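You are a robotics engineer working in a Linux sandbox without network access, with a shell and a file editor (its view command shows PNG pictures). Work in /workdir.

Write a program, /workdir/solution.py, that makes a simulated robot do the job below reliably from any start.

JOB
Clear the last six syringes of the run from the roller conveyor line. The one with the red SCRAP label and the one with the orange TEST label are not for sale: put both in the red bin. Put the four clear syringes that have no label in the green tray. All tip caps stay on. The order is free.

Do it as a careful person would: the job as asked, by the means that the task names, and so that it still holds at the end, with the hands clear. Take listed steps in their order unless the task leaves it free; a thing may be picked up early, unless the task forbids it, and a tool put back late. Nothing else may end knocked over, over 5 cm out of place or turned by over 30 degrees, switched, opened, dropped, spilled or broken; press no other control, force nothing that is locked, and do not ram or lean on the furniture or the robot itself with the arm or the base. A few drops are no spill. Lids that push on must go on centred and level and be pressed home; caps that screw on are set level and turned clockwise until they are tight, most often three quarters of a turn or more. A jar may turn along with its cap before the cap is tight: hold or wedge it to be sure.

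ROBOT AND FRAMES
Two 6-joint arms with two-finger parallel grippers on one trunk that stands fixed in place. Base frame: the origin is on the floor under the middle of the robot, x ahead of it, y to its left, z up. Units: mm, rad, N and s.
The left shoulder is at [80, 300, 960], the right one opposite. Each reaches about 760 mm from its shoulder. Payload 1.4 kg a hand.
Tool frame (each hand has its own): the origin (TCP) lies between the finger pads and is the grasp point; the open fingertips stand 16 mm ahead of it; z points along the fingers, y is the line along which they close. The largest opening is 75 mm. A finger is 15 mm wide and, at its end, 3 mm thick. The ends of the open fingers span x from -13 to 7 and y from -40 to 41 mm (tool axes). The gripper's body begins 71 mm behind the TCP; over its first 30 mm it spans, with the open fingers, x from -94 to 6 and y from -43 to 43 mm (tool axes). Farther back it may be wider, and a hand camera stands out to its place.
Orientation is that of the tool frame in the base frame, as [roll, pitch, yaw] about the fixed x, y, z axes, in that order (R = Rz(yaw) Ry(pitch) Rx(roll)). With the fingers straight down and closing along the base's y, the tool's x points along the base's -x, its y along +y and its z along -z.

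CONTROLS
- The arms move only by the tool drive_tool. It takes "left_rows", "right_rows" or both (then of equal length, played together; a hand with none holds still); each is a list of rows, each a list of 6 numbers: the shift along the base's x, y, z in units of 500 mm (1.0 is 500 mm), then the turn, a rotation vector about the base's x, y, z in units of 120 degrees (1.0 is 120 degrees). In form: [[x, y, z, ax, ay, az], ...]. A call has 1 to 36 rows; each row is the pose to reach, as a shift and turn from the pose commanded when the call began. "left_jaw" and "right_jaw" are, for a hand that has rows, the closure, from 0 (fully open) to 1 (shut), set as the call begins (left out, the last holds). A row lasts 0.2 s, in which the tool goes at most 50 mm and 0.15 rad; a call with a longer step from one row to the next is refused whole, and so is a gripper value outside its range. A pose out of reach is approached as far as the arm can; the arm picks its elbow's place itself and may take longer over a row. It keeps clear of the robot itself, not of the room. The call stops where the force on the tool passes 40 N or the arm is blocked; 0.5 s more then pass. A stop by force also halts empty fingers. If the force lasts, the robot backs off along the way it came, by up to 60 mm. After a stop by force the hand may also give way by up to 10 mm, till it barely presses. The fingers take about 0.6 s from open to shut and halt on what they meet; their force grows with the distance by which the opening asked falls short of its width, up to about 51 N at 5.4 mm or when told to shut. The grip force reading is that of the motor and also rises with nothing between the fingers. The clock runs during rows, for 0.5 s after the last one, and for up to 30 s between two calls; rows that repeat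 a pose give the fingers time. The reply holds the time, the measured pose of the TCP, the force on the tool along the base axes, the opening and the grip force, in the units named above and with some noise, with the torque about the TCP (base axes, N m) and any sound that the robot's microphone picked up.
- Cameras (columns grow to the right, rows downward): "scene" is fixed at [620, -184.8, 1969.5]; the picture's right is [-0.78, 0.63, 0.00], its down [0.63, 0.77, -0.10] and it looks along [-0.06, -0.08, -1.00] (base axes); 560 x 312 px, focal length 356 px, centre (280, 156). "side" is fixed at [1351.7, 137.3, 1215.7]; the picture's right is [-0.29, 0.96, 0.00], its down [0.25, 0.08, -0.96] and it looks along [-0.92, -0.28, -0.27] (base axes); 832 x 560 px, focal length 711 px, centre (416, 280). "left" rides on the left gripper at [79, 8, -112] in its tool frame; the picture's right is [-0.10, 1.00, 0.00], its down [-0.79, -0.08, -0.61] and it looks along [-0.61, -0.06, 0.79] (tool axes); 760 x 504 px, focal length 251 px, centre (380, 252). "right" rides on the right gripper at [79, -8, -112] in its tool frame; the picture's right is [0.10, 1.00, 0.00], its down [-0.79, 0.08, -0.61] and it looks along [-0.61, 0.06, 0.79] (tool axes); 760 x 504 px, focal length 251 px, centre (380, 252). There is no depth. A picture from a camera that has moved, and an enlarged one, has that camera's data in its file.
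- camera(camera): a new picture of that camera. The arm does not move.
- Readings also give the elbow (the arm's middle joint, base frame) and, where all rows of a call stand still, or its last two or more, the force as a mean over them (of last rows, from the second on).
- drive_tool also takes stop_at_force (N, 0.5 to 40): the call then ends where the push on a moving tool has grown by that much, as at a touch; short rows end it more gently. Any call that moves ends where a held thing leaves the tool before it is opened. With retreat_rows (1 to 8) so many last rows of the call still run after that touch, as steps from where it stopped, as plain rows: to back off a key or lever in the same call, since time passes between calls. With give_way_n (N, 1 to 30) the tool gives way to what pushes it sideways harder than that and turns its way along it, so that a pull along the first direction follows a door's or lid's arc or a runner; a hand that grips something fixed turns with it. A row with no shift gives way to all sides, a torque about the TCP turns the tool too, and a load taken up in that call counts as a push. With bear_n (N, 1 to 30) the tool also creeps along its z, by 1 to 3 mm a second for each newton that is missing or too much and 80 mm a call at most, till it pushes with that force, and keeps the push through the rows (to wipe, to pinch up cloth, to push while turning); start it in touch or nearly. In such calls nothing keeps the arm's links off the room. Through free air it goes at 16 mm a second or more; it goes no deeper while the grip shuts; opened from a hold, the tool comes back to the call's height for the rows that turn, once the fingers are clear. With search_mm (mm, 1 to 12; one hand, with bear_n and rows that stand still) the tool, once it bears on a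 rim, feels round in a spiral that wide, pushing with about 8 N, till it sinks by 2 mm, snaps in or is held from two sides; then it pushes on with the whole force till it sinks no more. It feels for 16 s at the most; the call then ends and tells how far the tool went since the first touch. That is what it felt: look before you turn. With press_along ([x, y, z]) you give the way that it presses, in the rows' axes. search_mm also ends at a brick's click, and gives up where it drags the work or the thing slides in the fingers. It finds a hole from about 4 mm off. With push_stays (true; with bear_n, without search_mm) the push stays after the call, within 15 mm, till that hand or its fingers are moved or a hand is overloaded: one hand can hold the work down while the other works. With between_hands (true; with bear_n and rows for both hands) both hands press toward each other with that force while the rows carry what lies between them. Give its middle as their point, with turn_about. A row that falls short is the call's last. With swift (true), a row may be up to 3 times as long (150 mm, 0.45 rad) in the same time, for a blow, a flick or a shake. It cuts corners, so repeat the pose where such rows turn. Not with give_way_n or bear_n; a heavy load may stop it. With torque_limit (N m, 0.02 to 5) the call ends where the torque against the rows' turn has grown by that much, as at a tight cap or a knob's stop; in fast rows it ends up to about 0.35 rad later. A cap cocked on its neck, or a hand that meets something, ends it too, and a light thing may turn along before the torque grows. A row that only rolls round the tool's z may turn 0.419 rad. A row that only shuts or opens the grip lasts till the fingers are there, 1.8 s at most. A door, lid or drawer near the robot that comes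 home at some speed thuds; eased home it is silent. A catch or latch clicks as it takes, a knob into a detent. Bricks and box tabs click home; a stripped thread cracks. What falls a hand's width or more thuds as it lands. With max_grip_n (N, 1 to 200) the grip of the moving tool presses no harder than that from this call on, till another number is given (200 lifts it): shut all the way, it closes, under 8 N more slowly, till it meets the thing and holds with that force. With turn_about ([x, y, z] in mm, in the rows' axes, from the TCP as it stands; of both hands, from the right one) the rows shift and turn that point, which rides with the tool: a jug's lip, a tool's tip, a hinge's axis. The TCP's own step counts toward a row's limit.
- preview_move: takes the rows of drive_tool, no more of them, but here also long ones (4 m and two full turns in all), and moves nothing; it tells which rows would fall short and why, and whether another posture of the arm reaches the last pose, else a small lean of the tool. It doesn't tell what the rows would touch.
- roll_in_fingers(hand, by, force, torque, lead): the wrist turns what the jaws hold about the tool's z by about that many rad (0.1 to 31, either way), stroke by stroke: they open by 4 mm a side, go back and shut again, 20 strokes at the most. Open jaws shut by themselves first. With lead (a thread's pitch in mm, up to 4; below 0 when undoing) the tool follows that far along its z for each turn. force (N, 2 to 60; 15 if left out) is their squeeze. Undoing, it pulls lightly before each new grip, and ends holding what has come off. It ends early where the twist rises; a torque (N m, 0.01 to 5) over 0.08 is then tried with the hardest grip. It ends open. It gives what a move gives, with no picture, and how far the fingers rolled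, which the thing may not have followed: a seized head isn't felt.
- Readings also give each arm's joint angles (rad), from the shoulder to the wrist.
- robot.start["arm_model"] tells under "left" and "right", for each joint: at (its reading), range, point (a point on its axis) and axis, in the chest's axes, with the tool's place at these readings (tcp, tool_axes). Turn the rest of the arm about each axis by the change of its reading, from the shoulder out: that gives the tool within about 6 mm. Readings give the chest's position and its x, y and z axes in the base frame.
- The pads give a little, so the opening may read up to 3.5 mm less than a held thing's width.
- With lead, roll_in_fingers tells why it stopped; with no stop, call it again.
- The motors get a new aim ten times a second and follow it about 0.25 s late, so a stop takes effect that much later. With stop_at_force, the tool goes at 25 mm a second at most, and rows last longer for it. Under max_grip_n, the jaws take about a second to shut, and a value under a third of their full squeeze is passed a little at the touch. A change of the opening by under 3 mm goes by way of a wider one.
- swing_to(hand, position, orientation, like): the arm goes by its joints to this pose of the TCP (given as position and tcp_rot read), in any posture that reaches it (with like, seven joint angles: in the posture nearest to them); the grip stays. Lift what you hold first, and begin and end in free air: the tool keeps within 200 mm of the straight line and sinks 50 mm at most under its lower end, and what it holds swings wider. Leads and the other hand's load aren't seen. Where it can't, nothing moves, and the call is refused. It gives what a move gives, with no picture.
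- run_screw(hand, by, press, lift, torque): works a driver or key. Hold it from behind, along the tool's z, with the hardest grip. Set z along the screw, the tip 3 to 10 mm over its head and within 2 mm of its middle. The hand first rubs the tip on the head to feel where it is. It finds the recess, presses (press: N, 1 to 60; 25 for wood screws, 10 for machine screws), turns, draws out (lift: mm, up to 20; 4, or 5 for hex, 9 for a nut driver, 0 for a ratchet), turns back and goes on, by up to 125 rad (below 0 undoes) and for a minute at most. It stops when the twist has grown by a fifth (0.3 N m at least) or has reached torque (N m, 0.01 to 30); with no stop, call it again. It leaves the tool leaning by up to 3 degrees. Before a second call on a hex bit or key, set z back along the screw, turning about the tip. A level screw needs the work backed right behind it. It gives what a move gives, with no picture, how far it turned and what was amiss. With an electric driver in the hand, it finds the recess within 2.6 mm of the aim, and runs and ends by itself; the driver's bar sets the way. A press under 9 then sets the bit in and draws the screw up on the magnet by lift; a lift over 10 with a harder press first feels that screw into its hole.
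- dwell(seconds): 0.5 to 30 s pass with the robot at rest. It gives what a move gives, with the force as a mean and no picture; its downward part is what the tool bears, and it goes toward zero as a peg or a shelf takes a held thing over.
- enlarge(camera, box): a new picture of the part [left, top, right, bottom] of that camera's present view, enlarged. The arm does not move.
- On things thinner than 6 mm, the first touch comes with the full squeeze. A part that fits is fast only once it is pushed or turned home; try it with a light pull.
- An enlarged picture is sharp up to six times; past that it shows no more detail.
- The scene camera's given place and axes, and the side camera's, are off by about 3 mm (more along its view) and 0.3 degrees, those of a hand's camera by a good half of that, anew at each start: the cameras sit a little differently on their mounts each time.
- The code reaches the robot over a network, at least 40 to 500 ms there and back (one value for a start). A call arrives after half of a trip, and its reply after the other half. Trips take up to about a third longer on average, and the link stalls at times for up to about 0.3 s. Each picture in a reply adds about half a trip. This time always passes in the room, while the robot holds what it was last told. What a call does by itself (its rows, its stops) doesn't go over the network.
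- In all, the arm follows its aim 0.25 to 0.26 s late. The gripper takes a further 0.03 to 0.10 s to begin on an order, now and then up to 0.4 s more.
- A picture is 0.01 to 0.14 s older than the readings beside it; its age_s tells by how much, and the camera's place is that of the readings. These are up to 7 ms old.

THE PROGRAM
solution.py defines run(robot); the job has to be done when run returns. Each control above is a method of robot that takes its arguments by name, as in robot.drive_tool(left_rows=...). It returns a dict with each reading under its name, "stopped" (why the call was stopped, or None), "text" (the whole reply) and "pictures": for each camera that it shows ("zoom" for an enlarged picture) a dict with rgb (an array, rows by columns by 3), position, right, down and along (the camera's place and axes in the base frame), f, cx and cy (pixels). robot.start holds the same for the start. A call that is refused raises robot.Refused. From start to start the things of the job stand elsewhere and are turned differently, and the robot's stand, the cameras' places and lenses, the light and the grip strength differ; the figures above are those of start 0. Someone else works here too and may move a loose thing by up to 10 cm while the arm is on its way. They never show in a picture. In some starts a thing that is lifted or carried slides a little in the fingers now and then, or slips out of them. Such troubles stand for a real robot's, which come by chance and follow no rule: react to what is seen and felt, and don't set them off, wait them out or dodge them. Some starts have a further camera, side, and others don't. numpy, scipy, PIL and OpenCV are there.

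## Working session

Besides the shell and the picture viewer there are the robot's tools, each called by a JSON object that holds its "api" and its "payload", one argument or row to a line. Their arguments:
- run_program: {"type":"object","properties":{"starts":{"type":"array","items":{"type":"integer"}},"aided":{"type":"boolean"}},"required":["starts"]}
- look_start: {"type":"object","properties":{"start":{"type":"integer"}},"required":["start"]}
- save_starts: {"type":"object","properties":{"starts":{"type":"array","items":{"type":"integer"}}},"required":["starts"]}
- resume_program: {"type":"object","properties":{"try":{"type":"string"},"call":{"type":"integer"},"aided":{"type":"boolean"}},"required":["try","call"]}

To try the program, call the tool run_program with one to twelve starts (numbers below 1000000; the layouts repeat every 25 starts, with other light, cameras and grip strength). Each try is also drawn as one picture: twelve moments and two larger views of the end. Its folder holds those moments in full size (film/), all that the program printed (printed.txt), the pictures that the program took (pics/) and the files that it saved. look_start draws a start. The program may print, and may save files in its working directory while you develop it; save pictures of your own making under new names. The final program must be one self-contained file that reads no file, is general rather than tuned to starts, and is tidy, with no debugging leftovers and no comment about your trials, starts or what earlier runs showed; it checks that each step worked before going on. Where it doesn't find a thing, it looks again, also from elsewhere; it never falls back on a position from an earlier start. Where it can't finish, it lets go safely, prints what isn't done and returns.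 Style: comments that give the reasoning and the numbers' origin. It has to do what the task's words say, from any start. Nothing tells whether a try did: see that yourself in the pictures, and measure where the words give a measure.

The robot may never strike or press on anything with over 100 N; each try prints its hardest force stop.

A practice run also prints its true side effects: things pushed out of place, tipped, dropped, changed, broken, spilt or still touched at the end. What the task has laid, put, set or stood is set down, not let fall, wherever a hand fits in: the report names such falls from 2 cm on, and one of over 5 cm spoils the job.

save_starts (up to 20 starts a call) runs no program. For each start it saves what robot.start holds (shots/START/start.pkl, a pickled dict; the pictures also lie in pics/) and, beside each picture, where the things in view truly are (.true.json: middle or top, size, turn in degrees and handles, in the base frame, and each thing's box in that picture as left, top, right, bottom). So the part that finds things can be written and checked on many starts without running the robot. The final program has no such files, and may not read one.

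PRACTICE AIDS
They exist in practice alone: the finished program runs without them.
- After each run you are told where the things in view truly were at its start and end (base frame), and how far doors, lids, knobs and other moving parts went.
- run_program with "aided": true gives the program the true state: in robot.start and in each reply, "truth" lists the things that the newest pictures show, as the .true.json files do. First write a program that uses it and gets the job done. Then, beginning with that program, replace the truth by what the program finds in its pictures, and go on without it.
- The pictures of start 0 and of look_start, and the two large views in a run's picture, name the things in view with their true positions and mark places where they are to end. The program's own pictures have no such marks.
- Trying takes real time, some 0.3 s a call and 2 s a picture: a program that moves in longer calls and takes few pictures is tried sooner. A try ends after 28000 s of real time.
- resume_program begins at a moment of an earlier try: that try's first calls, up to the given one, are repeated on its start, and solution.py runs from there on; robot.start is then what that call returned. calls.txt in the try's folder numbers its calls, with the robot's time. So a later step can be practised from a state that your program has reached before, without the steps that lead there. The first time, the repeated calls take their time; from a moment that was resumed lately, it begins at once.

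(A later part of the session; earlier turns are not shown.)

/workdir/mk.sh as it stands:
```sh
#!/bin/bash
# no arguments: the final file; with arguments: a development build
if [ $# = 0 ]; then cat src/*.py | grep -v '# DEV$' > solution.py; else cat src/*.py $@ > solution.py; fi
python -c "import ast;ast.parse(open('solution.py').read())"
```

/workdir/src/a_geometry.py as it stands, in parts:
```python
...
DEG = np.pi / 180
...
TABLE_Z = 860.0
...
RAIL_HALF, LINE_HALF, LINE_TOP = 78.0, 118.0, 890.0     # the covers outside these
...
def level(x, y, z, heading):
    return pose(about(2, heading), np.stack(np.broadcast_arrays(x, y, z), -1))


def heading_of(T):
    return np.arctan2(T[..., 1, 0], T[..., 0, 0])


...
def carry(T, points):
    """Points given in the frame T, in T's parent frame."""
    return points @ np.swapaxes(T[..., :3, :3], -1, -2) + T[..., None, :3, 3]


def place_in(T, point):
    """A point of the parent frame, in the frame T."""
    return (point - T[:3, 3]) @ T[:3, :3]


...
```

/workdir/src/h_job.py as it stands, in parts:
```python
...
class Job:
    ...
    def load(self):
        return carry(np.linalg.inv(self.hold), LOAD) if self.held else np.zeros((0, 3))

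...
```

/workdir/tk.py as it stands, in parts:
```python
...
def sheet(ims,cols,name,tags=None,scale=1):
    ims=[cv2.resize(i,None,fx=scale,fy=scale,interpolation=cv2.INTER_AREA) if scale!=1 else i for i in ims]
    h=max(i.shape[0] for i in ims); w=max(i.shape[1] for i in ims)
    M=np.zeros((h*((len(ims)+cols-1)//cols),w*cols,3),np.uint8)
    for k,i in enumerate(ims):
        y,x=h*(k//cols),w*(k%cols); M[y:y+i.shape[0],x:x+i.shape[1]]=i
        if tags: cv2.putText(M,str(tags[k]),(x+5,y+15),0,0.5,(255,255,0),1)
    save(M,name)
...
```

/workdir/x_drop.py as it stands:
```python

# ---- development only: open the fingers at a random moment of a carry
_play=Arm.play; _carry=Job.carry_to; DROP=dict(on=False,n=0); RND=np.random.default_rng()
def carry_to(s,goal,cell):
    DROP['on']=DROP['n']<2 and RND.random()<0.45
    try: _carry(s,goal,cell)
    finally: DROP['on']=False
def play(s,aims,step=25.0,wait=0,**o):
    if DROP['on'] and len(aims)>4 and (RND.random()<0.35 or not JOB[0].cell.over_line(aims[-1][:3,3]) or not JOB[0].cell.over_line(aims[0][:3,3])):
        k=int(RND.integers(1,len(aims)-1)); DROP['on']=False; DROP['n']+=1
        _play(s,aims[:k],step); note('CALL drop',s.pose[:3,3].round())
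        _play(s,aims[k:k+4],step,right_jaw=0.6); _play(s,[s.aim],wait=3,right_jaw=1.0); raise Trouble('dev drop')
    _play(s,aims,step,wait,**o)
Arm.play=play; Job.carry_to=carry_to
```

View /workdir/view/a.png

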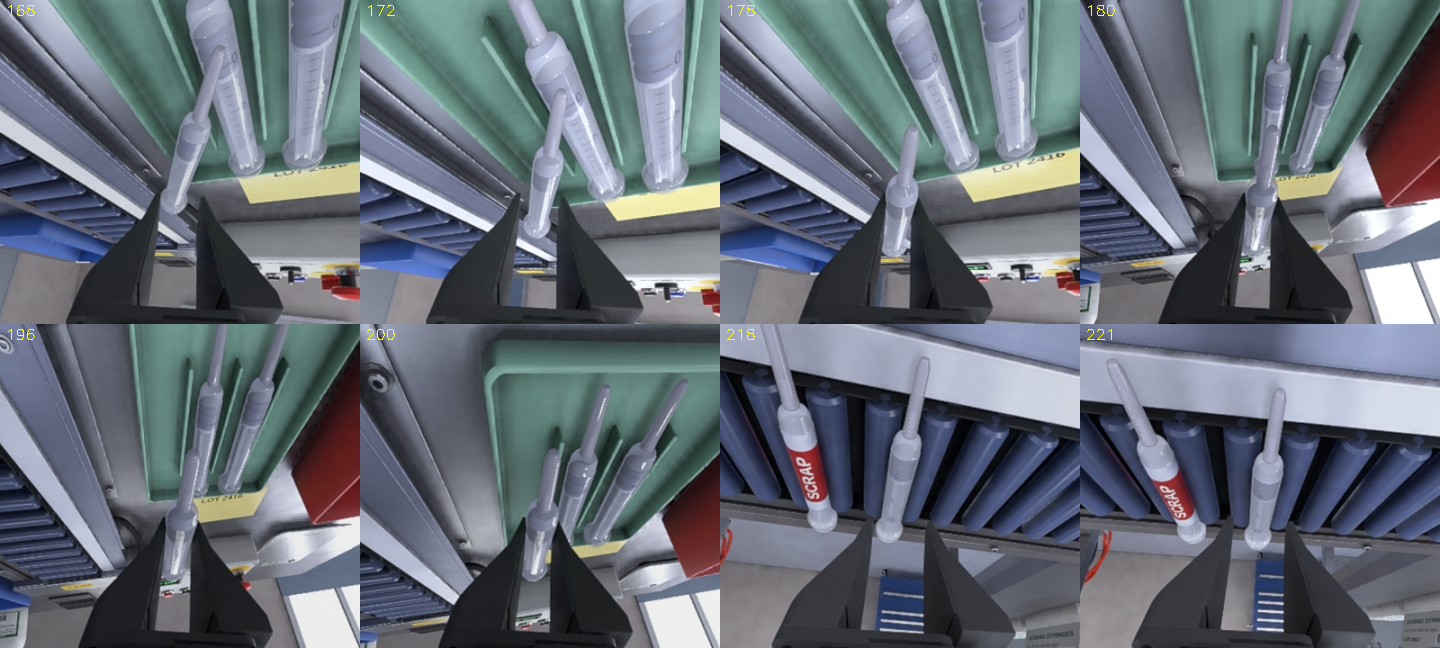

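```bash
cd /workdir && mkdir -p old/v27 && cp src/*.py old/v27/ && ./mk.sh dev.py x_drop.py && md5sum solution.py
```

```text
c864bce6e1fba9f16e789cfcb6ff4487  solution.py
```

{"api": "run_program", "payload": {
  "starts": [302,305,307,310,316,321],
  "aided": true
}}

```text
start 302: the program ran to its end; ended at 587 s after 340 calls; force stops 0; side effects: syringe/cap came off; picture: runs/045_start302/film.png
truly, at the start (base frame, mm): syringe middle [471.0, -568.0, 890.0], turned 0.0 degrees; syringe tray middle [585.0, -330.0, 870.0], turned 90.0 degrees; syringe middle [344.0, -567.0, 890.0], turned 0.0 degrees; syringe middle [281.0, -566.0, 890.0], turned 0.0 degrees; syringe middle [217.0, -567.0, 890.0], turned 0.0 degrees; test syringe middle [408.0, -563.0, 890.0], turned 180.0 degrees; reject bin middle [570.0, -168.0, 897.0], turned 79.0 degrees; scrap syringe middle [154.0, -563.0, 890.0], turned 180.0 degrees; syringe plunger middle [154.0, -584.0, 890.0], slid to -0.0 (shut 0.0, open 66.0); tip cap middle [153.0, -497.0, 890.0], turned 180.0 degrees; syringe plunger middle [217.0, -588.0, 890.0], slid to 0.0 (shut 0.0, open 66.0); tip cap middle [217.0, -501.0, 891.0], turned 0.0 degrees; syringe plunger middle [281.0, -587.0, 890.0], slid to 0.0 (shut 0.0, open 66.0); tip cap middle [281.0, -500.0, 891.0], turned 0.0 degrees; roller chain middle [296.0, -560.0, 879.0], slid to -0.0 (shut -4.0, open 36.0); syringe plunger middle [344.0, -588.0, 890.0], slid to -0.0 (shut 0.0, open 66.0)
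truly, at the end (base frame, mm): syringe middle [605.0, -353.0, 875.0], turned 83.0 degrees; syringe tray middle [603.0, -329.0, 870.0], turned 78.0 degrees; syringe middle [593.0, -411.0, 871.0], turned -103.0 degrees; syringe middle [610.0, -319.0, 875.0], turned 78.0 degrees; syringe middle [623.0, -278.0, 875.0], turned 80.0 degrees; test syringe middle [587.0, -142.0, 875.0], turned -99.0 degrees; reject bin middle [570.0, -168.0, 897.0], turned 79.0 degrees; scrap syringe middle [579.0, -182.0, 875.0], turned -101.0 degrees; roller chain middle [296.0, -560.0, 879.0], slid to -0.0 (shut -4.0, open 36.0); tip cap middle [525.0, -397.0, 865.0], turned -98.0 degrees; sponge middle [680.0, -20.0, 876.0]; tip cap middle [540.0, -340.0, 872.0], turned 84.0 degrees; tip cap middle [522.0, -129.0, 872.0], turned -99.0 degrees
truly, parts that move: syringe plunger slides from 0 (shut) to 66 (open) mm: -0 at the start, -0 to -0 on the way, -0 at the end; roller chain slides from -4 (shut) to 36 (open) mm: -0 at the start, -0 to -0 on the way, -0 at the end; conveyor emergency stop slides from 0 (shut) to 8 (open) mm: 0 at the start, 0 to 0 on the way, 0 at the end; speed dial turns from 0 (shut) to 100 (open) degrees: 50 at the start, 50 to 50 on the way, 50 at the end
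Backing off, since dev drop.
Backing off, since dev drop.
234.7 CALL 136 None heard: pop
Backing off, since the syringe is not between the fingers.
Backing off, since the syringe is not between the fingers.
Backing off, since the syringe is not between the fingers.
NOT DONE: 3 of 4 syringes seen in the green tray.
Done: 2 of 2 syringes seen in the red bin.

start 305: the program ran to its end; ended at 348 s after 267 calls; force stops 0; side effects: none; picture: runs/045_start305/film.png
truly, at the start (base frame, mm): syringe middle [521.0, -568.0, 890.0], turned 0.0 degrees; syringe tray middle [608.0, -349.0, 870.0], turned -97.0 degrees; syringe middle [394.0, -567.0, 890.0], turned 0.0 degrees; syringe middle [331.0, -566.0, 890.0], turned 0.0 degrees; syringe middle [267.0, -567.0, 890.0], turned 0.0 degrees; test syringe middle [458.0, -563.0, 890.0], turned 180.0 degrees; reject bin middle [635.0, -175.0, 897.0], turned 90.0 degrees; scrap syringe middle [204.0, -563.0, 890.0], turned 180.0 degrees; syringe plunger middle [204.0, -584.0, 890.0], slid to -0.0 (shut 0.0, open 66.0); tip cap middle [203.0, -497.0, 890.0], turned 180.0 degrees; syringe plunger middle [267.0, -588.0, 890.0], slid to 0.0 (shut 0.0, open 66.0); tip cap middle [267.0, -501.0, 891.0], turned 0.0 degrees; syringe plunger middle [331.0, -587.0, 890.0], slid to 0.0 (shut 0.0, open 66.0); tip cap middle [331.0, -500.0, 891.0], turned 0.0 degrees; roller chain middle [346.0, -560.0, 879.0], slid to -0.0 (shut -4.0, open 36.0); syringe plunger middle [394.0, -588.0, 890.0], slid to -0.0 (shut 0.0, open 66.0)
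truly, at the end (base frame, mm): syringe middle [616.0, -329.0, 875.0], turned -100.0 degrees; syringe tray middle [608.0, -350.0, 870.0], turned -98.0 degrees; syringe middle [615.0, -363.0, 875.0], turned 79.0 degrees; syringe middle [611.0, -397.0, 875.0], turned 77.0 degrees; syringe middle [625.0, -298.0, 875.0], turned 83.0 degrees; test syringe middle [647.0, -171.0, 875.0], turned 84.0 degrees; reject bin middle [635.0, -176.0, 897.0], turned 90.0 degrees; scrap syringe middle [648.0, -207.0, 875.0], turned -89.0 degrees; tip cap middle [581.0, -170.0, 872.0], turned 84.0 degrees; tip cap middle [582.0, -208.0, 872.0], turned -89.0 degrees; tip cap middle [559.0, -290.0, 872.0], turned 83.0 degrees; tip cap middle [551.0, -320.0, 872.0], turned -100.0 degrees; tip cap middle [549.0, -356.0, 872.0], turned 79.0 degrees
truly, parts that move: syringe plunger slides from 0 (shut) to 66 (open) mm: -0 at the start, -0 to -0 on the way, -0 at the end; roller chain slides from -4 (shut) to 36 (open) mm: -0 at the start, -0 to -0 on the way, -0 at the end; conveyor emergency stop slides from 0 (shut) to 8 (open) mm: 0 at the start, 0 to 0 on the way, 0 at the end; speed dial turns from 0 (shut) to 100 (open) degrees: 50 at the start, 50 to 50 on the way, 50 at the end
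Backing off, since dev drop.
Backing off, since dev drop.
Done: 4 of 4 syringes seen in the green tray.
Done: 2 of 2 syringes seen in the red bin.

start 307: the program ran to its end; ended at 1351 s after 911 calls; force stops 0; side effects: tray was pushed out of place; picture: runs/045_start307/film.png
truly, at the start (base frame, mm): syringe middle [471.0, -568.0, 890.0], turned 0.0 degrees; syringe tray middle [585.0, -330.0, 870.0], turned 90.0 degrees; syringe middle [344.0, -567.0, 890.0], turned 0.0 degrees; syringe middle [281.0, -566.0, 890.0], turned 0.0 degrees; syringe middle [217.0, -567.0, 890.0], turned 0.0 degrees; test syringe middle [408.0, -563.0, 890.0], turned 180.0 degrees; reject bin middle [567.0, -170.0, 897.0], turned 98.0 degrees; scrap syringe middle [154.0, -563.0, 890.0], turned 180.0 degrees; tip cap middle [153.0, -497.0, 890.0], turned 180.0 degrees; syringe plunger middle [154.0, -584.0, 890.0], slid to -0.0 (shut 0.0, open 66.0); tip cap middle [217.0, -501.0, 891.0], turned 0.0 degrees; syringe plunger middle [217.0, -588.0, 890.0], slid to 0.0 (shut 0.0, open 66.0); tip cap middle [281.0, -500.0, 891.0], turned 0.0 degrees; syringe plunger middle [281.0, -587.0, 890.0], slid to 0.0 (shut 0.0, open 66.0); roller chain middle [296.0, -560.0, 879.0], slid to -0.0 (shut -4.0, open 36.0); tip cap middle [344.0, -501.0, 891.0], turned 0.0 degrees
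truly, at the end (base frame, mm): syringe middle [471.0, -573.0, 890.0], turned 0.0 degrees; syringe tray middle [583.0, -196.0, 945.0], turned 119.0 degrees; syringe middle [562.0, -149.0, 950.0], turned 116.0 degrees; syringe middle [281.0, -566.0, 890.0], turned 0.0 degrees; syringe middle [217.0, -567.0, 890.0], turned 0.0 degrees; test syringe middle [408.0, -573.0, 891.0], turned 0.0 degrees; reject bin middle [561.0, -156.0, 897.0], turned 91.0 degrees; scrap syringe middle [154.0, -563.0, 890.0], turned -180.0 degrees; syringe plunger middle [217.0, -588.0, 890.0], slid to 0.0 (shut 0.0, open 66.0); tip cap middle [217.0, -501.0, 890.0], turned 0.0 degrees; syringe plunger middle [281.0, -587.0, 890.0], slid to 0.0 (shut 0.0, open 66.0); tip cap middle [281.0, -500.0, 891.0], turned 0.0 degrees; roller chain middle [296.0, -560.0, 879.0], slid to -0.0 (shut -4.0, open 36.0); syringe plunger middle [154.0, -584.0, 890.0], slid to 0.0 (shut 0.0, open 66.0); tip cap middle [154.0, -497.0, 890.0], turned 180.0 degrees; tip cap middle [408.0, -507.0, 890.0], turned 0.0 degrees
truly, parts that move: syringe plunger slides from 0 (shut) to 66 (open) mm: -0 at the start, -0 to -0 on the way, 0 at the end; roller chain slides from -4 (shut) to 36 (open) mm: -0 at the start, -0 to -0 on the way, -0 at the end; speed dial turns from 0 (shut) to 100 (open) degrees: 50 at the start, 50 to 50 on the way, 50 at the end; conveyor emergency stop slides from 0 (shut) to 8 (open) mm: 0 at the start, 0 to 0 on the way, 0 at the end
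Backing off, since dev drop.
Backing off, since dev drop.
Backing off, since the red bin does not look as expected.
Backing off, since the red bin does not look as expected.
Backing off, since the red bin does not look as expected.
Backing off, since the green tray does not look as expected.
Backing off, since the green tray does not look as expected.
Backing off, since the green tray does not look as expected.
Backing off, since the green tray does not look as expected.
Backing off, since the green tray does not look as expected.
Backing off, since the green tray does not look as expected.
Backing off, since the green tray does not look as expected.
Backing off, since the green tray does not look as expected.
Backing off, since the green tray does not look as expected.
Backing off, since the green tray does not look as expected.
Backing off, since the green tray does not look as expected.
Backing off, since the green tray does not look as expected.
Backing off, since the green tray does not look as expected.
Backing off, since the green tray does not look as expected.
Backing off, since the green tray does not look as expected.
Backing off, since the green tray does not look as expected.
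Backing off, since the green tray does not look as expected.
Backing off, since the green tray does not look as expected.
Backing off, since the green tray does not look as expected.
Backing off, since the green tray does not look as expected.
Backing off, since the green tray does not look as expected.
Backing off, since a syringe is not where it was.
NOT DONE: 0 of 4 syringes seen in the green tray.
NOT DONE: 0 of 2 syringes seen in the red bin.

start 310: the program ran to its end; ended at 334 s after 217 calls; force stops 0; side effects: none; picture: runs/045_start310/film.png
truly, at the start (base frame, mm): syringe middle [521.0, -568.0, 890.0], turned 0.0 degrees; syringe tray middle [621.0, -348.0, 872.0], turned -178.0 degrees; syringe middle [394.0, -567.0, 890.0], turned 0.0 degrees; syringe middle [331.0, -566.0, 890.0], turned 0.0 degrees; syringe middle [267.0, -567.0, 890.0], turned 0.0 degrees; test syringe middle [458.0, -563.0, 890.0], turned 180.0 degrees; reject bin middle [626.0, -175.0, 897.0], turned -91.0 degrees; scrap syringe middle [204.0, -563.0, 890.0], turned 180.0 degrees; tip cap middle [203.0, -497.0, 890.0], turned 180.0 degrees; syringe plunger middle [204.0, -584.0, 890.0], slid to -0.0 (shut 0.0, open 66.0); tip cap middle [267.0, -501.0, 891.0], turned 0.0 degrees; syringe plunger middle [267.0, -588.0, 890.0], slid to 0.0 (shut 0.0, open 66.0); tip cap middle [331.0, -500.0, 891.0], turned 0.0 degrees; syringe plunger middle [331.0, -587.0, 890.0], slid to 0.0 (shut 0.0, open 66.0); roller chain middle [346.0, -560.0, 879.0], slid to -0.0 (shut -4.0, open 36.0); tip cap middle [394.0, -501.0, 891.0], turned 0.0 degrees
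truly, at the end (base frame, mm): syringe middle [603.0, -332.0, 876.0], turned -179.0 degrees; syringe tray middle [621.0, -347.0, 872.0], turned -178.0 degrees; syringe middle [570.0, -354.0, 877.0], turned 0.0 degrees; syringe middle [643.0, -334.0, 876.0], turned 178.0 degrees; syringe middle [669.0, -351.0, 877.0], turned 9.0 degrees; test syringe middle [641.0, -173.0, 875.0], turned 91.0 degrees; reject bin middle [626.0, -175.0, 897.0], turned -91.0 degrees; scrap syringe middle [640.0, -217.0, 875.0], turned -90.0 degrees; tip cap middle [575.0, -171.0, 872.0], turned 91.0 degrees; tip cap middle [574.0, -214.0, 872.0], turned -90.0 degrees; tip cap middle [569.0, -288.0, 873.0], turned 0.0 degrees; syringe plunger middle [603.0, -311.0, 877.0], slid to 0.0 (shut 0.0, open 66.0)
truly, parts that move: syringe plunger slides from 0 (shut) to 66 (open) mm: -0 at the start, -0 to -0 on the way, 0 at the end; roller chain slides from -4 (shut) to 36 (open) mm: -0 at the start, -0 to -0 on the way, -0 at the end; conveyor emergency stop slides from 0 (shut) to 8 (open) mm: 0 at the start, 0 to 0 on the way, 0 at the end; speed dial turns from 0 (shut) to 100 (open) degrees: 50 at the start, 50 to 50 on the way, 50 at the end
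Backing off, since dev drop.
Done: 4 of 4 syringes seen in the green tray.
Done: 2 of 2 syringes seen in the red bin.

start 316: the program ran to its end; ended at 373 s after 265 calls; force stops 0; side effects: none; picture: runs/045_start316/film.png
truly, at the start (base frame, mm): syringe middle [471.0, -568.0, 890.0], turned 0.0 degrees; syringe tray middle [585.0, -330.0, 870.0], turned 90.0 degrees; syringe middle [344.0, -567.0, 890.0], turned 0.0 degrees; syringe middle [281.0, -566.0, 890.0], turned 0.0 degrees; syringe middle [217.0, -567.0, 890.0], turned 0.0 degrees; test syringe middle [408.0, -563.0, 890.0], turned 180.0 degrees; reject bin middle [553.0, -171.0, 897.0], turned 89.0 degrees; scrap syringe middle [154.0, -563.0, 890.0], turned 180.0 degrees; tip cap middle [153.0, -497.0, 890.0], turned 180.0 degrees; syringe plunger middle [154.0, -584.0, 890.0], slid to -0.0 (shut 0.0, open 66.0); tip cap middle [217.0, -501.0, 891.0], turned 0.0 degrees; syringe plunger middle [217.0, -588.0, 890.0], slid to 0.0 (shut 0.0, open 66.0); tip cap middle [281.0, -500.0, 891.0], turned 0.0 degrees; syringe plunger middle [281.0, -587.0, 890.0], slid to 0.0 (shut 0.0, open 66.0); roller chain middle [296.0, -560.0, 879.0], slid to -0.0 (shut -4.0, open 36.0); tip cap middle [344.0, -501.0, 891.0], turned 0.0 degrees
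truly, at the end (base frame, mm): syringe middle [595.0, -308.0, 875.0], turned 91.0 degrees; syringe tray middle [585.0, -330.0, 870.0], turned 90.0 degrees; syringe middle [594.0, -345.0, 875.0], turned 91.0 degrees; syringe middle [595.0, -380.0, 875.0], turned -90.0 degrees; syringe middle [595.0, -278.0, 875.0], turned 91.0 degrees; test syringe middle [567.0, -140.0, 875.0], turned -90.0 degrees; reject bin middle [553.0, -171.0, 897.0], turned 89.0 degrees; scrap syringe middle [565.0, -168.0, 875.0], turned -93.0 degrees; tip cap middle [501.0, -138.0, 872.0], turned -90.0 degrees; tip cap middle [499.0, -166.0, 872.0], turned -93.0 degrees; tip cap middle [529.0, -279.0, 872.0], turned 91.0 degrees; tip cap middle [529.0, -308.0, 872.0], turned 91.0 degrees; syringe plunger middle [588.0, -141.0, 876.0], slid to -0.0 (shut 0.0, open 66.0); syringe plunger middle [586.0, -169.0, 876.0], slid to -0.0 (shut 0.0, open 66.0); tip cap middle [528.0, -346.0, 872.0], turned 91.0 degrees; sponge middle [680.0, -20.0, 876.0]
truly, parts that move: syringe plunger slides from 0 (shut) to 66 (open) mm: -0 at the start, -0 to -0 on the way, -0 at the end; roller chain slides from -4 (shut) to 36 (open) mm: -0 at the start, -0 to -0 on the way, -0 at the end; conveyor emergency stop slides from 0 (shut) to 8 (open) mm: 0 at the start, 0 to 0 on the way, 0 at the end; speed dial turns from 0 (shut) to 100 (open) degrees: 50 at the start, 50 to 50 on the way, 50 at the end
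Backing off, since dev drop.
Backing off, since dev drop.
Done: 4 of 4 syringes seen in the green tray.
Done: 2 of 2 syringes seen in the red bin.

start 321: the program ran to its end; ended at 326 s after 189 calls; force stops 0; side effects: none; picture: runs/045_start321/film.png
truly, at the start (base frame, mm): syringe middle [521.0, -568.0, 890.0], turned 0.0 degrees; syringe tray middle [620.0, -344.0, 870.0], turned 88.0 degrees; syringe middle [394.0, -567.0, 890.0], turned 0.0 degrees; syringe middle [331.0, -566.0, 890.0], turned 0.0 degrees; syringe middle [267.0, -567.0, 890.0], turned 0.0 degrees; test syringe middle [458.0, -563.0, 890.0], turned 180.0 degrees; reject bin middle [656.0, -164.0, 897.0], turned 91.0 degrees; scrap syringe middle [204.0, -563.0, 890.0], turned 180.0 degrees; tip cap middle [203.0, -497.0, 890.0], turned 180.0 degrees; syringe plunger middle [204.0, -584.0, 890.0], slid to -0.0 (shut 0.0, open 66.0); tip cap middle [267.0, -501.0, 891.0], turned 0.0 degrees; syringe plunger middle [267.0, -588.0, 890.0], slid to 0.0 (shut 0.0, open 66.0); tip cap middle [331.0, -500.0, 891.0], turned 0.0 degrees; syringe plunger middle [331.0, -587.0, 890.0], slid to 0.0 (shut 0.0, open 66.0); roller chain middle [346.0, -560.0, 879.0], slid to -0.0 (shut -4.0, open 36.0); tip cap middle [394.0, -501.0, 891.0], turned 0.0 degrees
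truly, at the end (base frame, mm): syringe middle [647.0, -425.0, 871.0], turned -68.0 degrees; syringe tray middle [620.0, -342.0, 870.0], turned 89.0 degrees; syringe middle [641.0, -320.0, 881.0], turned 131.0 degrees; syringe middle [625.0, -358.0, 875.0], turned 87.0 degrees; syringe middle [627.0, -387.0, 875.0], turned 89.0 degrees; test syringe middle [669.0, -162.0, 875.0], turned -88.0 degrees; reject bin middle [656.0, -163.0, 897.0], turned 91.0 degrees; scrap syringe middle [660.0, -120.0, 875.0], turned -89.0 degrees; tip cap middle [594.0, -121.0, 872.0], turned -89.0 degrees; tip cap middle [603.0, -161.0, 872.0], turned -88.0 degrees
truly, parts that move: syringe plunger slides from 0 (shut) to 66 (open) mm: -0 at the start, -0 to -0 on the way, 0 at the end; roller chain slides from -4 (shut) to 36 (open) mm: -0 at the start, -0 to -0 on the way, -0 at the end; conveyor emergency stop slides from 0 (shut) to 8 (open) mm: 0 at the start, 0 to 0 on the way, 0 at the end; speed dial turns from 0 (shut) to 100 (open) degrees: 50 at the start, 50 to 50 on the way, 50 at the end; line main switch turns from 0 (shut) to 90 (open) degrees: 90 at the start, 90 to 90 on the way, 90 at the end
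Backing off, since dev drop.
Backing off, since dev drop.
NOT DONE: 3 of 4 syringes seen in the green tray.
Done: 2 of 2 syringes seen in the red bin.
```

```bash
cd /workdir && ./mk.sh && for s in 307 302 321; do echo == $s; grep -E "CALL|TROUBLE|^ *[0-9.]+ (---|grasp|shut|pressed)" runs/045_start$s/notes.txt | cut -c1-110 | awk -v s=$s '(s==307 && NR<=24) || (s!=307)' | grep -v -E "^ *[0-9]{1,2}\.[0-9] (pressed|grasp|shut)" | head -44; done
```

```text
== 307
  5.0 --- [ 411. -564.  890.] True 18.0
 39.1 CALL drop [ 570. -353.  975.]
 43.2 TROUBLE dev drop
 52.0 --- [ 607. -316.  885.] True 18.0
 82.2 CALL drop [ 580. -283.  979.]
 86.5 TROUBLE dev drop
 95.7 --- [ 348. -566.  890.] False 18.0
107.2 grasp [-46. -30.  -0.] -12.0 131.0
114.9 pressed [-1.  -0.7 -0.1]
117.2 shut 17.1 [ 0.3 -1.9 -0.3]
142.8 --- [ 592. -325.  873.] True 18.0
159.1 grasp [ -3. -32.   8.] -45.0 35.0
168.3 pressed [-1.  -1.3 -7.4]
174.9 shut 19.3 [ 0.3 -1.7 -6.9]
182.9 TROUBLE the red bin does not look as expected
208.3 TROUBLE the red bin does not look as expected
233.3 TROUBLE the red bin does not look as expected
297.9 --- [ 475. -570.  890.] False 18.0
== 302
  5.0 --- [ 404. -557.  890.] True 18.0
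 67.7 --- [ 341. -563.  890.] False 18.0
 97.4 CALL drop [ 572. -522.  933.]
101.7 TROUBLE dev drop
112.4 --- [ 564. -523.  899.] False 18.0
124.4 grasp [-43. -49.  -0.] -8.0 52.0
136.2 pressed [-0.6 -0.6 -3.5]
138.6 shut 16.8 [ 0.6 -1.1 -4. ]
143.4 CALL drop [ 580. -435.  967.]
147.9 TROUBLE dev drop
157.4 --- [ 468. -556.  890.] False 18.0
169.8 grasp [-57. -30.  -0.] 3.0 44.0
177.6 pressed [-0.3 -0.4  0.8]
180.0 shut 17.2 [ 0.3 -1.9  1.4]
207.1 --- [ 557. -420.  871.] False 18.0
217.7 grasp [  2. -50. -15.] 29.0 156.0
228.1 pressed [ 1.3  0.7 -0.2]
234.7 CALL 136 None heard: pop
234.7 shut 11.5 [ 3.4  6.9 -0.6]
234.7 TROUBLE the syringe is not between the fingers
245.9 --- [ 580. -419.  871.] False 18.0
256.5 grasp [  7. -47.   5.] 29.0 134.0
269.1 pressed [ 3.4 -1.6  1.2]
275.8 shut 20.8 [ 3.6 -1.7  1.2]
275.8 TROUBLE the syringe is not between the fingers
287.2 --- [ 277. -562.  890.] False 18.0
299.7 grasp [-39. -38.  -0.] -10.0 141.0
307.8 pressed [-0.5 -0.7  0.8]
310.4 shut 16.9 [ 1.1 -2.2 -0.1]
348.1 --- [ 596. -416.  871.] False 18.0
357.8 grasp [ -3. -34.  -0.] 3.0 27.0
367.9 pressed [ 0.  -1.2 -1.8]
374.6 shut 23.0 [-0.2 -1.6 -2. ]
374.6 TROUBLE the syringe is not between the fingers
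418.9 --- [ 214. -555.  890.] False 18.0
425.3 grasp [-31. -38.  -0.] 5.0 107.0
433.7 pressed [ 0.2 -0.1  0.9]
436.2 shut 16.7 [-0.4 -2.1  0.3]
496.2 --- [ 150. -557.  890.] True 18.0
505.3 grasp [-20. -30.  -0.] 3.0 103.0
513.2 pressed [-0.3 -0.5  0.6]
515.8 shut 17.2 [-0.4 -2.3  0.2]
== 321
  4.9 --- [ 461. -546.  890.] True 18.0
 67.7 --- [ 525. -548.  890.] False 18.0
 98.6 CALL drop [ 594. -458.  942.]
103.0 TROUBLE dev drop
113.1 --- [ 398. -550.  890.] False 18.0
124.6 grasp [-54. -30.   0.] 3.0 127.0
133.1 pressed [ 0.1 -0.4  1.1]
135.7 shut 17.1 [ 0.4 -0.9  0.8]
144.8 CALL drop [ 612. -367.  991.]
148.9 TROUBLE dev drop
158.8 --- [ 334. -552.  890.] False 18.0
170.5 grasp [-48. -30.   0.] 3.0 142.0
178.4 pressed [ 0.6 -1.1  1.1]
180.8 shut 17.0 [-0.3 -1.9  0.4]
208.0 --- [ 271. -552.  890.] False 18.0
219.7 grasp [-40. -30.   0.] 3.0 133.0
227.9 pressed [ 0.  -1.3  1.2]
230.6 shut 17.0 [-0.2 -2.9  0.7]
259.0 --- [ 207. -546.  890.] True 18.0
272.0 grasp [-31. -38.  -0.] 5.0 90.0
280.4 pressed [-0.2 -1.3  0.5]
283.0 shut 17.0 [-0.5 -3.1  0.1]
```

```bash
cd /workdir && python3 - <<'E'
import cv2, tk, glob
ims=[];tags=[]
for s in (302,307,321):
    f=cv2.imread(f'runs/045_start{s}/film.png')[...,::-1]; ims.append(f[600:1000,:640]); tags.append(str(s))
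tk.sheet(ims,2,'a',tags=tags,scale=1.0)
E
```

```text
(no output)
```

View /workdir/view/a.png

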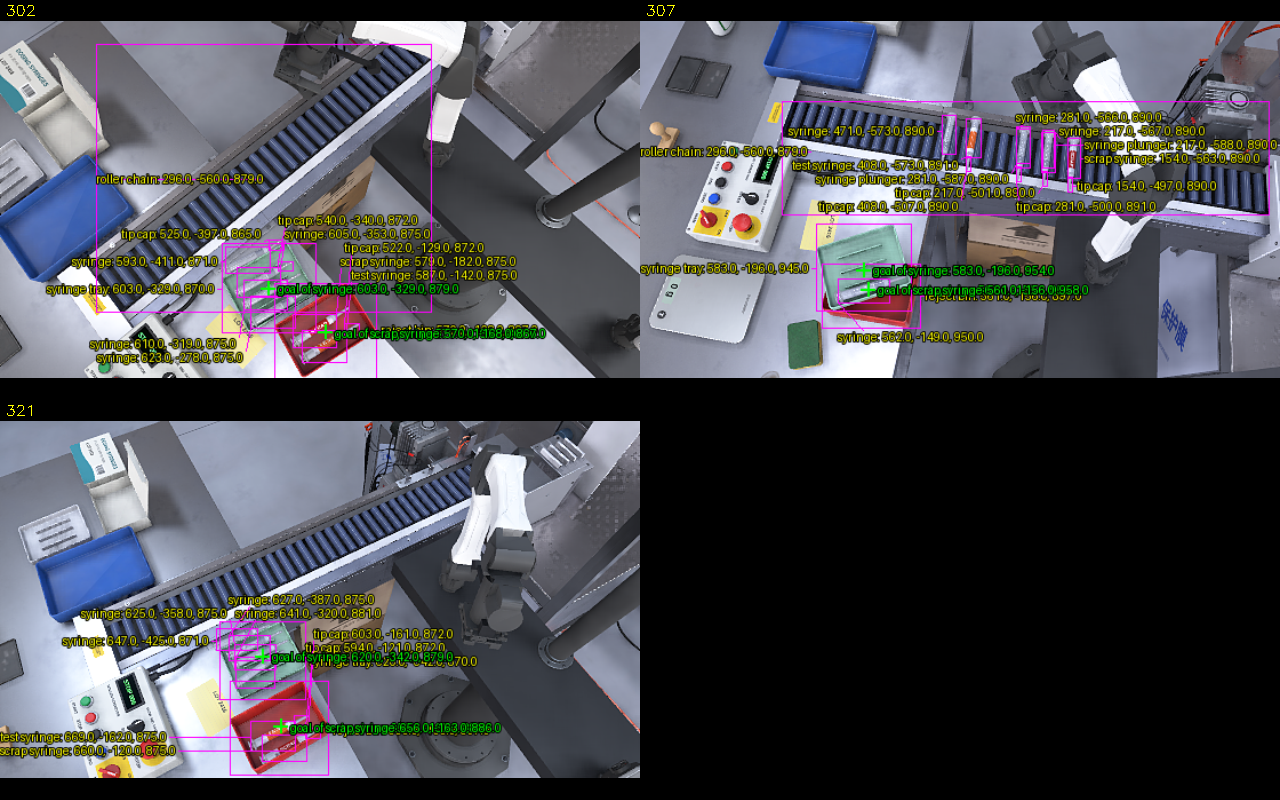

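```bash
cd /workdir && python3 - <<'E'
import glob,re,numpy as np,cv2,tk,pickle
W=[]
for f in sorted(glob.glob('runs/0[2-4]*/notes.txt')):
    for m in re.finditer(r'shut ([\d.]+)',open(f).read()): W.append((float(m[1]),f[5:-10]))
w=np.array([a for a,_ in W]); print(len(w),'barrel',np.percentile(w[(w>14)&(w<22)],[0,1,50,95,99]).round(1),'cap',np.sort(w[(w>3)&(w<10)])[[0,-1]]); print([x for x in W if x[0]>17.6 or 10<x[0]<16])
# widths while held, from the logs
big=[]
for d in sorted(glob.glob('runs/0[2-4]*/log.pkl')):
    D=pickle.load(open(d,'rb'))
    big+=[(e['state']['width'],d[5:-8]) for e in D['log'] if 'state' in e and e['state']['held']]
b=np.array([a for a,_ in big]); print(len(b),np.percentile(b[b>12],[0,1,50,99,100]),[x for x in big if x[0]>17.8])
# slides
n=0
for f in sorted(glob.glob('runs/0[2-4]*/notes.txt')):
    for m in re.finditer(r'([\d.]+) load (\S+) (\S+) \[(.*?)\] \[(.*?)\]',open(f).read()):
        n+=1; s=np.array(m[4].split(),float); r=np.array(m[5].split(),float)
        if float(m[3])>.8 and (abs(s).max()>5 or abs(r).max()>6): print(f[5:-10],m[0])
print(n)
E
```

```text
479 barrel [15.7 16.5 16.9 17.2 17.5] cap [5.3 8.1]
[(15.7, '020_start20'), (20.6, '024_start24'), (11.5, '045_start302'), (20.8, '045_start302'), (23.0, '045_start302'), (19.3, '045_start307')]
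1398 [15.7   16.5   16.9   17.338 19.3  ] [(19.3, '045_start307'), (18.5, '045_start307')]
020_start1 382.1 load 0.64 0.85 [-7.4 -0.2 -1.1] [-0.  -1.6 -0.3]
020_start20 29.8 load 0.52 0.90 [-10.9   0.1   1.3] [ 0.1 -2.2 -3.3]
020_start3 32.7 load 0.73 1.00 [-6.1 -0.1  0.4] [ 0.  -1.4 -2.6]
020_start3 272.7 load 0.68 0.97 [-5.4 -0.1  0.3] [ 0.  -1.5 -1.7]
021_start219 148.2 load 0.55 0.99 [-5.9 -0.1  0.7] [-0.2 -3.2 -2.7]
021_start220 71.7 load 0.67 0.95 [-10.6  -0.3   0.8] [-0.  -1.5  2. ]
023_start348 254.7 load 0.75 0.88 [ 4.6 -1.2 -9.7] [ 0.2 15.4 -1.4]
023_start354 86.4 load 0.51 0.91 [-10.1   0.3   0.9] [ 0.1 -2.2 -3.8]
024_start20 703.4 load 0.70 0.95 [-2.6 -0.3 -7.2] [ 0.2 19.5 -0.7]
025_start11 265.5 load 0.98 0.98 [-6.  -0.1  1.4] [ 0.  -0.8  0.5]
025_start24 32.8 load 0.57 1.00 [-9.8  0.1  0.9] [-0.  -4.  -3.3]
025_start24 203.9 load 0.65 0.97 [-6.4 -0.1  0.5] [ 0.  -1.7 -2.7]
025_start24 262.8 load 0.72 0.86 [-9.2  0.2  0.1] [-0.1  3.5 -0.9]
025_start24 269.7 load 0.97 0.97 [ 5.4 -0.1 -1.3] [ 0.  -2.   0.4]
043_start301 178.4 load 0.64 0.95 [-8.5 -0.9  2.8] [ 0.2 -4.8 -1.2]
043_start301 229.2 load 0.75 0.88 [-3.7 -0.3 -1.7] [ 0.2  6.7 -0.2]
1206
```

```bash
cd /workdir && cat > t_looks.py <<'E'
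"hand pictures of a dev try between two times: t_looks.py run:start:t0:t1 ..."
import sys,pickle,cv2,tk
ims=[];tags=[]
for a in sys.argv[1:]:
    r,s,t0,t1=a.split(':'); D=pickle.load(open('runs/%03d_start%s/log.pkl'%(int(r),s),'rb')); t=0
    for e in D['log']:
        t=e.get('time',t)
        if 'state' in e and float(t0)<=t<=float(t1): ims.append(cv2.imdecode(e['pics']['right']['rgb'],1)[20:340,190:570]); tags.append('%s %.0f'%(s,t))
tk.sheet(ims,4,'a',tags=tags,scale=1.0)
E
python3 t_looks.py 45:307:158:183 45:302:216:228 45:302:255:258
```

```text
(no output)
```

View /workdir/view/a.png

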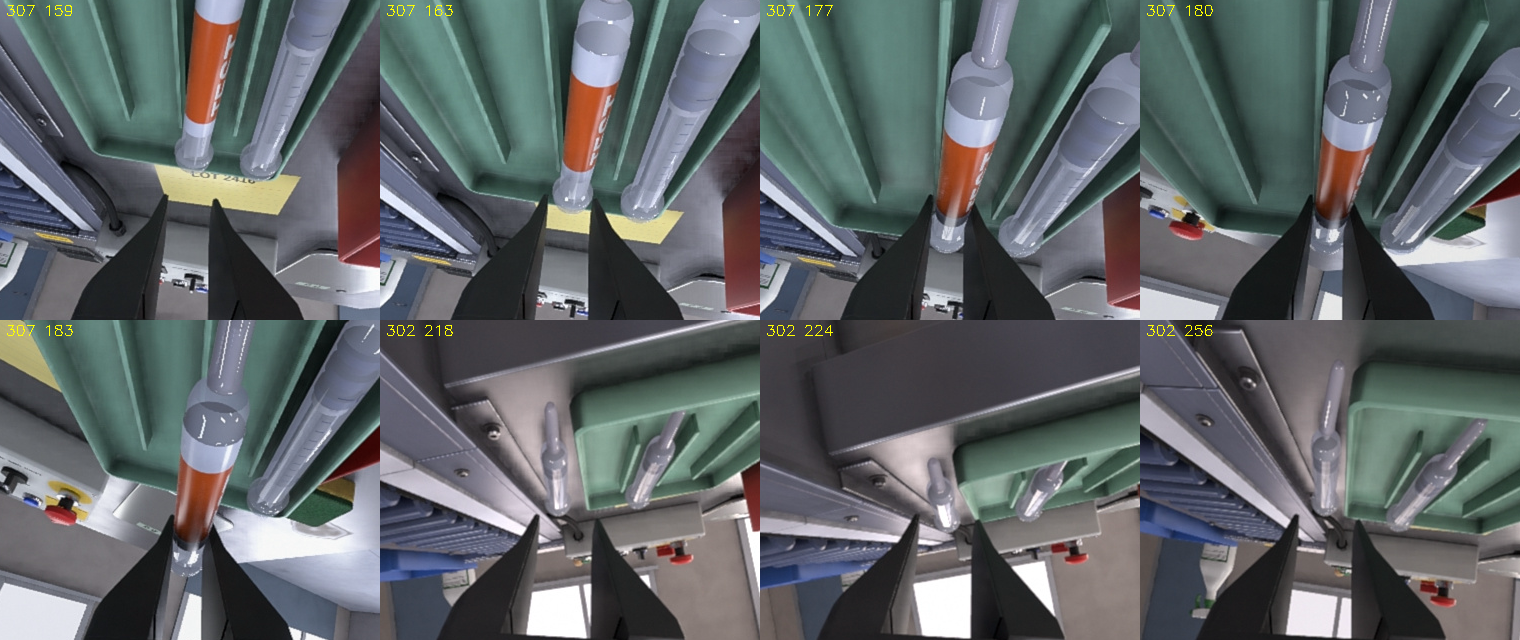

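```bash
cd /workdir && python3 - <<'E'
import glob,re,numpy as np,pickle,ast
n=0
for f in sorted(glob.glob('runs/*/notes.txt')):
    txt=open(f).read(); src=open(f[:-9]+'solution.py').read()
    if 'development only: ' in src: continue
    B=[ast.literal_eval(m[1]) for m in re.finditer(r'survey \d+ (\[\(.*\)\])',txt)]
    B=[b for b in B if len(b)==2]
    if len(B)<2: continue
    n+=1; B=np.array(B,float)[:,:,:2]; d=np.linalg.norm(np.diff(B,axis=0),axis=-1).max(0)
    if d.max()>12: print(f[5:-10],d.round())
print(n,'tries')
# first calls: does anything move before the first survey? compare with true files is not possible; list 'left the tool'
for f in sorted(glob.glob('runs/*/notes.txt')):
    txt=open(f).read(); k=txt.count('held thing left')
    if k: print(f[5:-10],k,'left the tool')
E
grep -l -E "Backing off|Looking again" runs/0{28,29,30,31,32,41}_*/printed.txt 2>/dev/null | while read f; do echo $f $(grep -E "Backing" $f | head -3); done; cat x_move.py | cut -c1-220
```

```text
011_start30 [444.  28.]
011_start38 [30.  3.]
78 tries
012_start25 4 left the tool
012_start38 8 left the tool
013_start50 4 left the tool
013_start63 8 left the tool
013_start88 2 left the tool
015_start100 2 left the tool
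runs/030_start414/printed.txt Backing off, since the red bin does not look as expected.
runs/031_start430/printed.txt Backing off, since the conveyor, the tray or the bin was not found. Backing off, since the conveyor, the tray or the bin was not found. Backing off, since the conveyor, the tray or the bin was not found.
runs/041_start439/printed.txt Backing off, since the red bin does not look as expected.

# ---- development only: make the belief wrong, as if a thing had been moved
_pick=Job.pick; RND=np.random.default_rng(); MOVES=[0]
def pick(s,syr,pinch):
    if MOVES[0]<4 and RND.random()<0.25:
        MOVES[0]+=1; k=RND.choice([-3,-1,1,3]); syr.pose=shifted(syr.pose,s.cell.line[:3,1]*k*PITCH); note('CALL moved syringe',k)
    _pick(s,syr,pinch)
    if MOVES[0]<4 and RND.random()<0.6:
        MOVES[0]+=1; box=s.held.box; T=s.cell.boxes[box]; a=RND.uniform(0,6.28); d=RND.choice([20,34,50,70,100]); h=RND.normal(0,8)*DEG
        N=level(T[0,3]+d*np.cos(a),T[1,3]+d*np.sin(a),TABLE_Z,heading_of(T)+h); M=N@np.linalg.inv(T)
        for y in s.cell.syringes:
            if s.cell.box_round(y.pose[:3,3]) is box: y.pose=M@y.pose
        s.cell.boxes[box]=N; note('CALL moved',box.name,place_in(T,N[:3,3]).round(),round(h/DEG))
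Job.pick=pick
```

```bash
cd /workdir && cat > t_off.py <<'E'
"believed against true pose of the syringe under the hand, both in the tray's frame: t_off.py run:start:t0:t1"
from dv import *
np.set_printoptions(suppress=True,linewidth=200)
for a in sys.argv[1:]:
    r,s,t0,t1=a.split(':'); D=pickle.load(open('runs/%03d_start%s/log.pkl'%(int(r),s),'rb')); t=0; tr={}
    for e in D['log']:
        t=e.get('time',t)
        if e.get('truth') and sum(x['name'].endswith('syringe') for x in e['truth'])>=sum(x['name'].endswith('syringe') for x in tr)-5 and any(x['name']=='syringe tray' for x in e['truth']): tr=e['truth']
        if 'state' in e and float(t0)<=t<=float(t1):
            S=e['state']; B=S['boxes']['green tray']; T=[x for x in tr if x['name']=='syringe tray'][0]
            TB=level(*T['centre'][:2],TABLE_Z,np.radians(T['yaw']+90))
            if TB[:3,0]@B[:3,0]<0: TB=TB@level(0,0,0,np.pi)
            print(s,t,'line edge',place_in(B,carry(S['line'],np.array([[LINE_HALF,place_in(S['line'],B[:3,3])[1],0]]))[0]).round())
            for P,l in S['syr']:
                L=np.linalg.inv(B)@P
                if abs(L[:2,3]).max()<125:
                    c=carry(L,np.array([[-9.5,0,0]]))[0]; q=min((place_in(TB,np.array(x['centre'])) for x in tr if x['name'].endswith('syringe')),key=lambda q:np.linalg.norm(q-c))
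                    print('   believed',c.round(1),round(heading_of(L)/DEG),'true',q.round(1))
E
python3 t_off.py 45:302:216:228 45:302:255:268 45:302:356:366; awk '$1>=207 && $1<=235' runs/045_start302/notes.txt | grep -E "fit [0-9]|chose|down" | cut -c1-120; grep -n "^class Pinch" -B2 -A28 src/g_plan.py; grep -n "def choose_grasp" -A26 src/g_plan.py
```

```text
302 217.7 line edge [  -1. -116.   19.]
   believed [ 10.5 -16.4  13.7] -180 true [  9. -16.  15.]
   believed [-17.2 -88.8  11.2] 170 true [ -6. -91.  11.]
302 223.7 line edge [  -1. -116.   19.]
   believed [ 10.5 -16.4  13.7] -180 true [  9. -16.  15.]
   believed [-27.5 -88.4  12.1] 166 true [ -6. -91.  11.]
302 256.5 line edge [ -8. 113.  19.]
   believed [-11.9  16.7  13.7] -1 true [-10.2  16.3  15. ]
   believed [-4.6 85.9 11.2] -6 true [-3.1 87.  11. ]
302 261.5 line edge [ -8. 113.  19.]
   believed [-11.9  16.7  13.7] -1 true [-10.2  16.3  15. ]
   believed [-17.6  81.2  10.3] -1 true [-3.1 87.  11. ]
302 263.5 line edge [ -8. 113.  19.]
   believed [-11.9  16.7  13.7] -1 true [-10.2  16.3  15. ]
   believed [-15.   79.1   9.8] -3 true [-3.1 87.  11. ]
302 357.8 line edge [-18. 112.  19.]
   believed [ -9.8 -17.8  13.7] 0 true [ -8.4 -17.5  15. ]
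   believed [-10.6  16.3  13.7] 0 true [-9.7 16.7 15. ]
   believed [-22.3  80.3  11.2] 1 true [-5.2 84.2 11. ]
302 364.3 line edge [-18. 112.  19.]
   believed [ -9.8 -17.8  13.7] 0 true [ -8.4 -17.5  15. ]
   believed [-10.6  16.3  13.7] 0 true [-9.7 16.7 15. ]
   believed [-43.5  79.7  13.3] -5 true [-5.2 84.2 11. ]
207.1 chose 22 -45 yaw 0 roll -15 cost 134
207.1 chose 22 -45 yaw 0 roll -15 cost 134
217.7  fit 41 sight* 0.99 0.94 [ 2.9  1.3 -2. ] [1.5 0.1 0.5]
217.7  fit 42 search_syringe* 0.54 0.45 [ 4.9 -0.   1.1] [ 0.4  2.2 -5.8]
217.7  fit 43 search_syringe* 0.47 0.34 [-14.9  -8.7   2.8] [ 0.5  2.8 -0.6]
217.7  fit 44 search_syringe* 0.51 0.28 [6.9 4.9 0.7] [ 0.3  1.6 -2.3]
217.7  fit 45 search_syringe* 0.55 0.35 [-17.2 -10.    1.1] [-0.3 -2.   5. ]
217.7  fit 46 search_syringe* 0.60 0.41 [ 1.7 -1.   0.5] [-0.3 -2.  -3.9]
217.7  fit 47 search_syringe* 0.41 0.32 [ -4.3 -10.8   2.4] [ 0.6  3.8 -0.8]
219.6 down [ 1.6 -0.6  1.8]
221.2 down [ 0.5 -0.3  2. ]
222.4 down [-1.9  0.4 -3. ]
223.7  fit 48 sight* 0.95 0.58 [-0.2  1.8 -0.8] [ 0.  -0.5 -0.3]
223.7  fit 49 sight_syringe* 0.48 0.40 [ 0.9 -0.7  0.5] [-0.4 -1.7 -0.2]
4-
5-@dataclass(frozen=True)
6:class Pinch:
7-    places: tuple       # where along the syringe, from its middle
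8-    thickness: float    # of what is pinched there
9-    opening: float      # on the way down
10-    depth: float        # of the fingertips below the barrel's axis
11-    press: float        # how far beyond that they are commanded
12-    roll: float         # the most degrees by which the hand may lean sideways to gain reach
13-
14-
15-# Places at which the 15 mm wide fingers are clear of the flange and of the barrel's shoulder.
16-BARREL_PLACES = (-30, -15, 0, 12, 22)
17-# In a valley the fingertips can get no lower than the crowns of the two rollers, so they are set
18-# down on these. With more roll, the lower one would stop short of the barrel's widest part.
19-IN_VALLEY = Pinch(BARREL_PLACES, 2 * BARREL_R, 34.0, 1.5, 7.0, 7.5)
20-# Elsewhere they stop half way to the ground; in the tray they must fit between the ribs.
21-LOOSE = Pinch((-48, *BARREL_PLACES), 2 * BARREL_R, 32.0, 4.0, 4.0, 22.5)
22-IN_TRAY = Pinch((-48, *BARREL_PLACES), 2 * BARREL_R, 25.0, 4.0, 3.0, 15.0)
23-# The cap juts out over the rail, so a leaning hand can get round it. It then bears only the
24-# syringe's own weight, on a short way to a valley where the barrel can be reached.
25-BY_CAP = Pinch((52, 58), 7.5, 18.0, 3.0, 6.0, 30.0)
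26-LET_GO_OPENING = 25.0   # 3.5 mm a side off the barrel
27-LONGEST_FALL = 45.0     # mm; the job allows 50
28-HOVER = 45.0            # mm over a grasp, from where the hand's camera checks it
29-# Points on a syringe, for tests of its clearance.
30-LOAD = np.concatenate([revolved(np.eye(4), [(x, r)])[::3] for x, r in
31-                       [(-75, 12), (-67, FLANGE_R)] + [(x, BARREL_R) for x in (-50, -30, -10, 10, 30)]
32-                       + [(x, 4) for x in (45, 60, 75)]])
33-
34-
132:def choose_grasp(arm, cell, syringe, pinch):
133-    """The tool pose for picking a syringe up, in its frame, or None. The pitch stays in the hold
134-    and decides how the hand can lean in the box, so grasp and release are chosen together.
135-    Beyond 45 degrees of pitch the hand's camera would come down to the conveyor's cover."""
136-    facing, along, pitch = grid([0, np.pi], pinch.places, np.arange(-45, 21, 7.5) * DEG)
137-    holds, rolls = pinches(facing, along, pitch, pinch.depth), np.arange(-pinch.roll, pinch.roll + 1, 2.5) * DEG
138-    tools = rolled(syringe.pose[None], holds, rolls)[0]
139-    cost = reach_cost(arm, tools, 20) + 2.5 * abs(rolls) / DEG
140-    # Best is a pinch at the centre of mass, pitched a little so that the camera sees it well.
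141-    cost += (0.004 * (along + 10) ** 2 + 16 * (pitch + 15 * DEG) ** 2)[:, None]
142-    able = np.isfinite(cost)
143-    # The conveyor may be touched, but the boxes would be pushed away.
144-    margin = -0.5 if cell.over_line(syringe.pose[:3, 3]) else 2.5
145-    hindered = np.maximum(clearance(tools[able], pinch.opening, cell.blocks(syringe), margin), 0)
146-    cost[able] += np.where(hindered < 12, 10 * hindered, np.inf)
147-    best = np.argsort(cost.min(1))[:20]
148-    best = best[np.isfinite(cost.min(1)[best])]
149-    if not len(best):
150-        return None
151-    choices = releases(arm, cell, LINE if pinch is BY_CAP else syringe.box, holds[best])
152-    hold = best[np.argmin(cost.min(1)[best] + [min(release_cost, 500) for release_cost, _ in choices])]
153-    note("chose", round(along[hold]), round(pitch[hold] / DEG), "yaw", 0, "roll", round(rolls[cost[hold].argmin()] / DEG), "cost %.0f" % cost[hold].min())  # DEV
154-    return np.linalg.inv(syringe.pose) @ tools[hold, cost[hold].argmin()]
```

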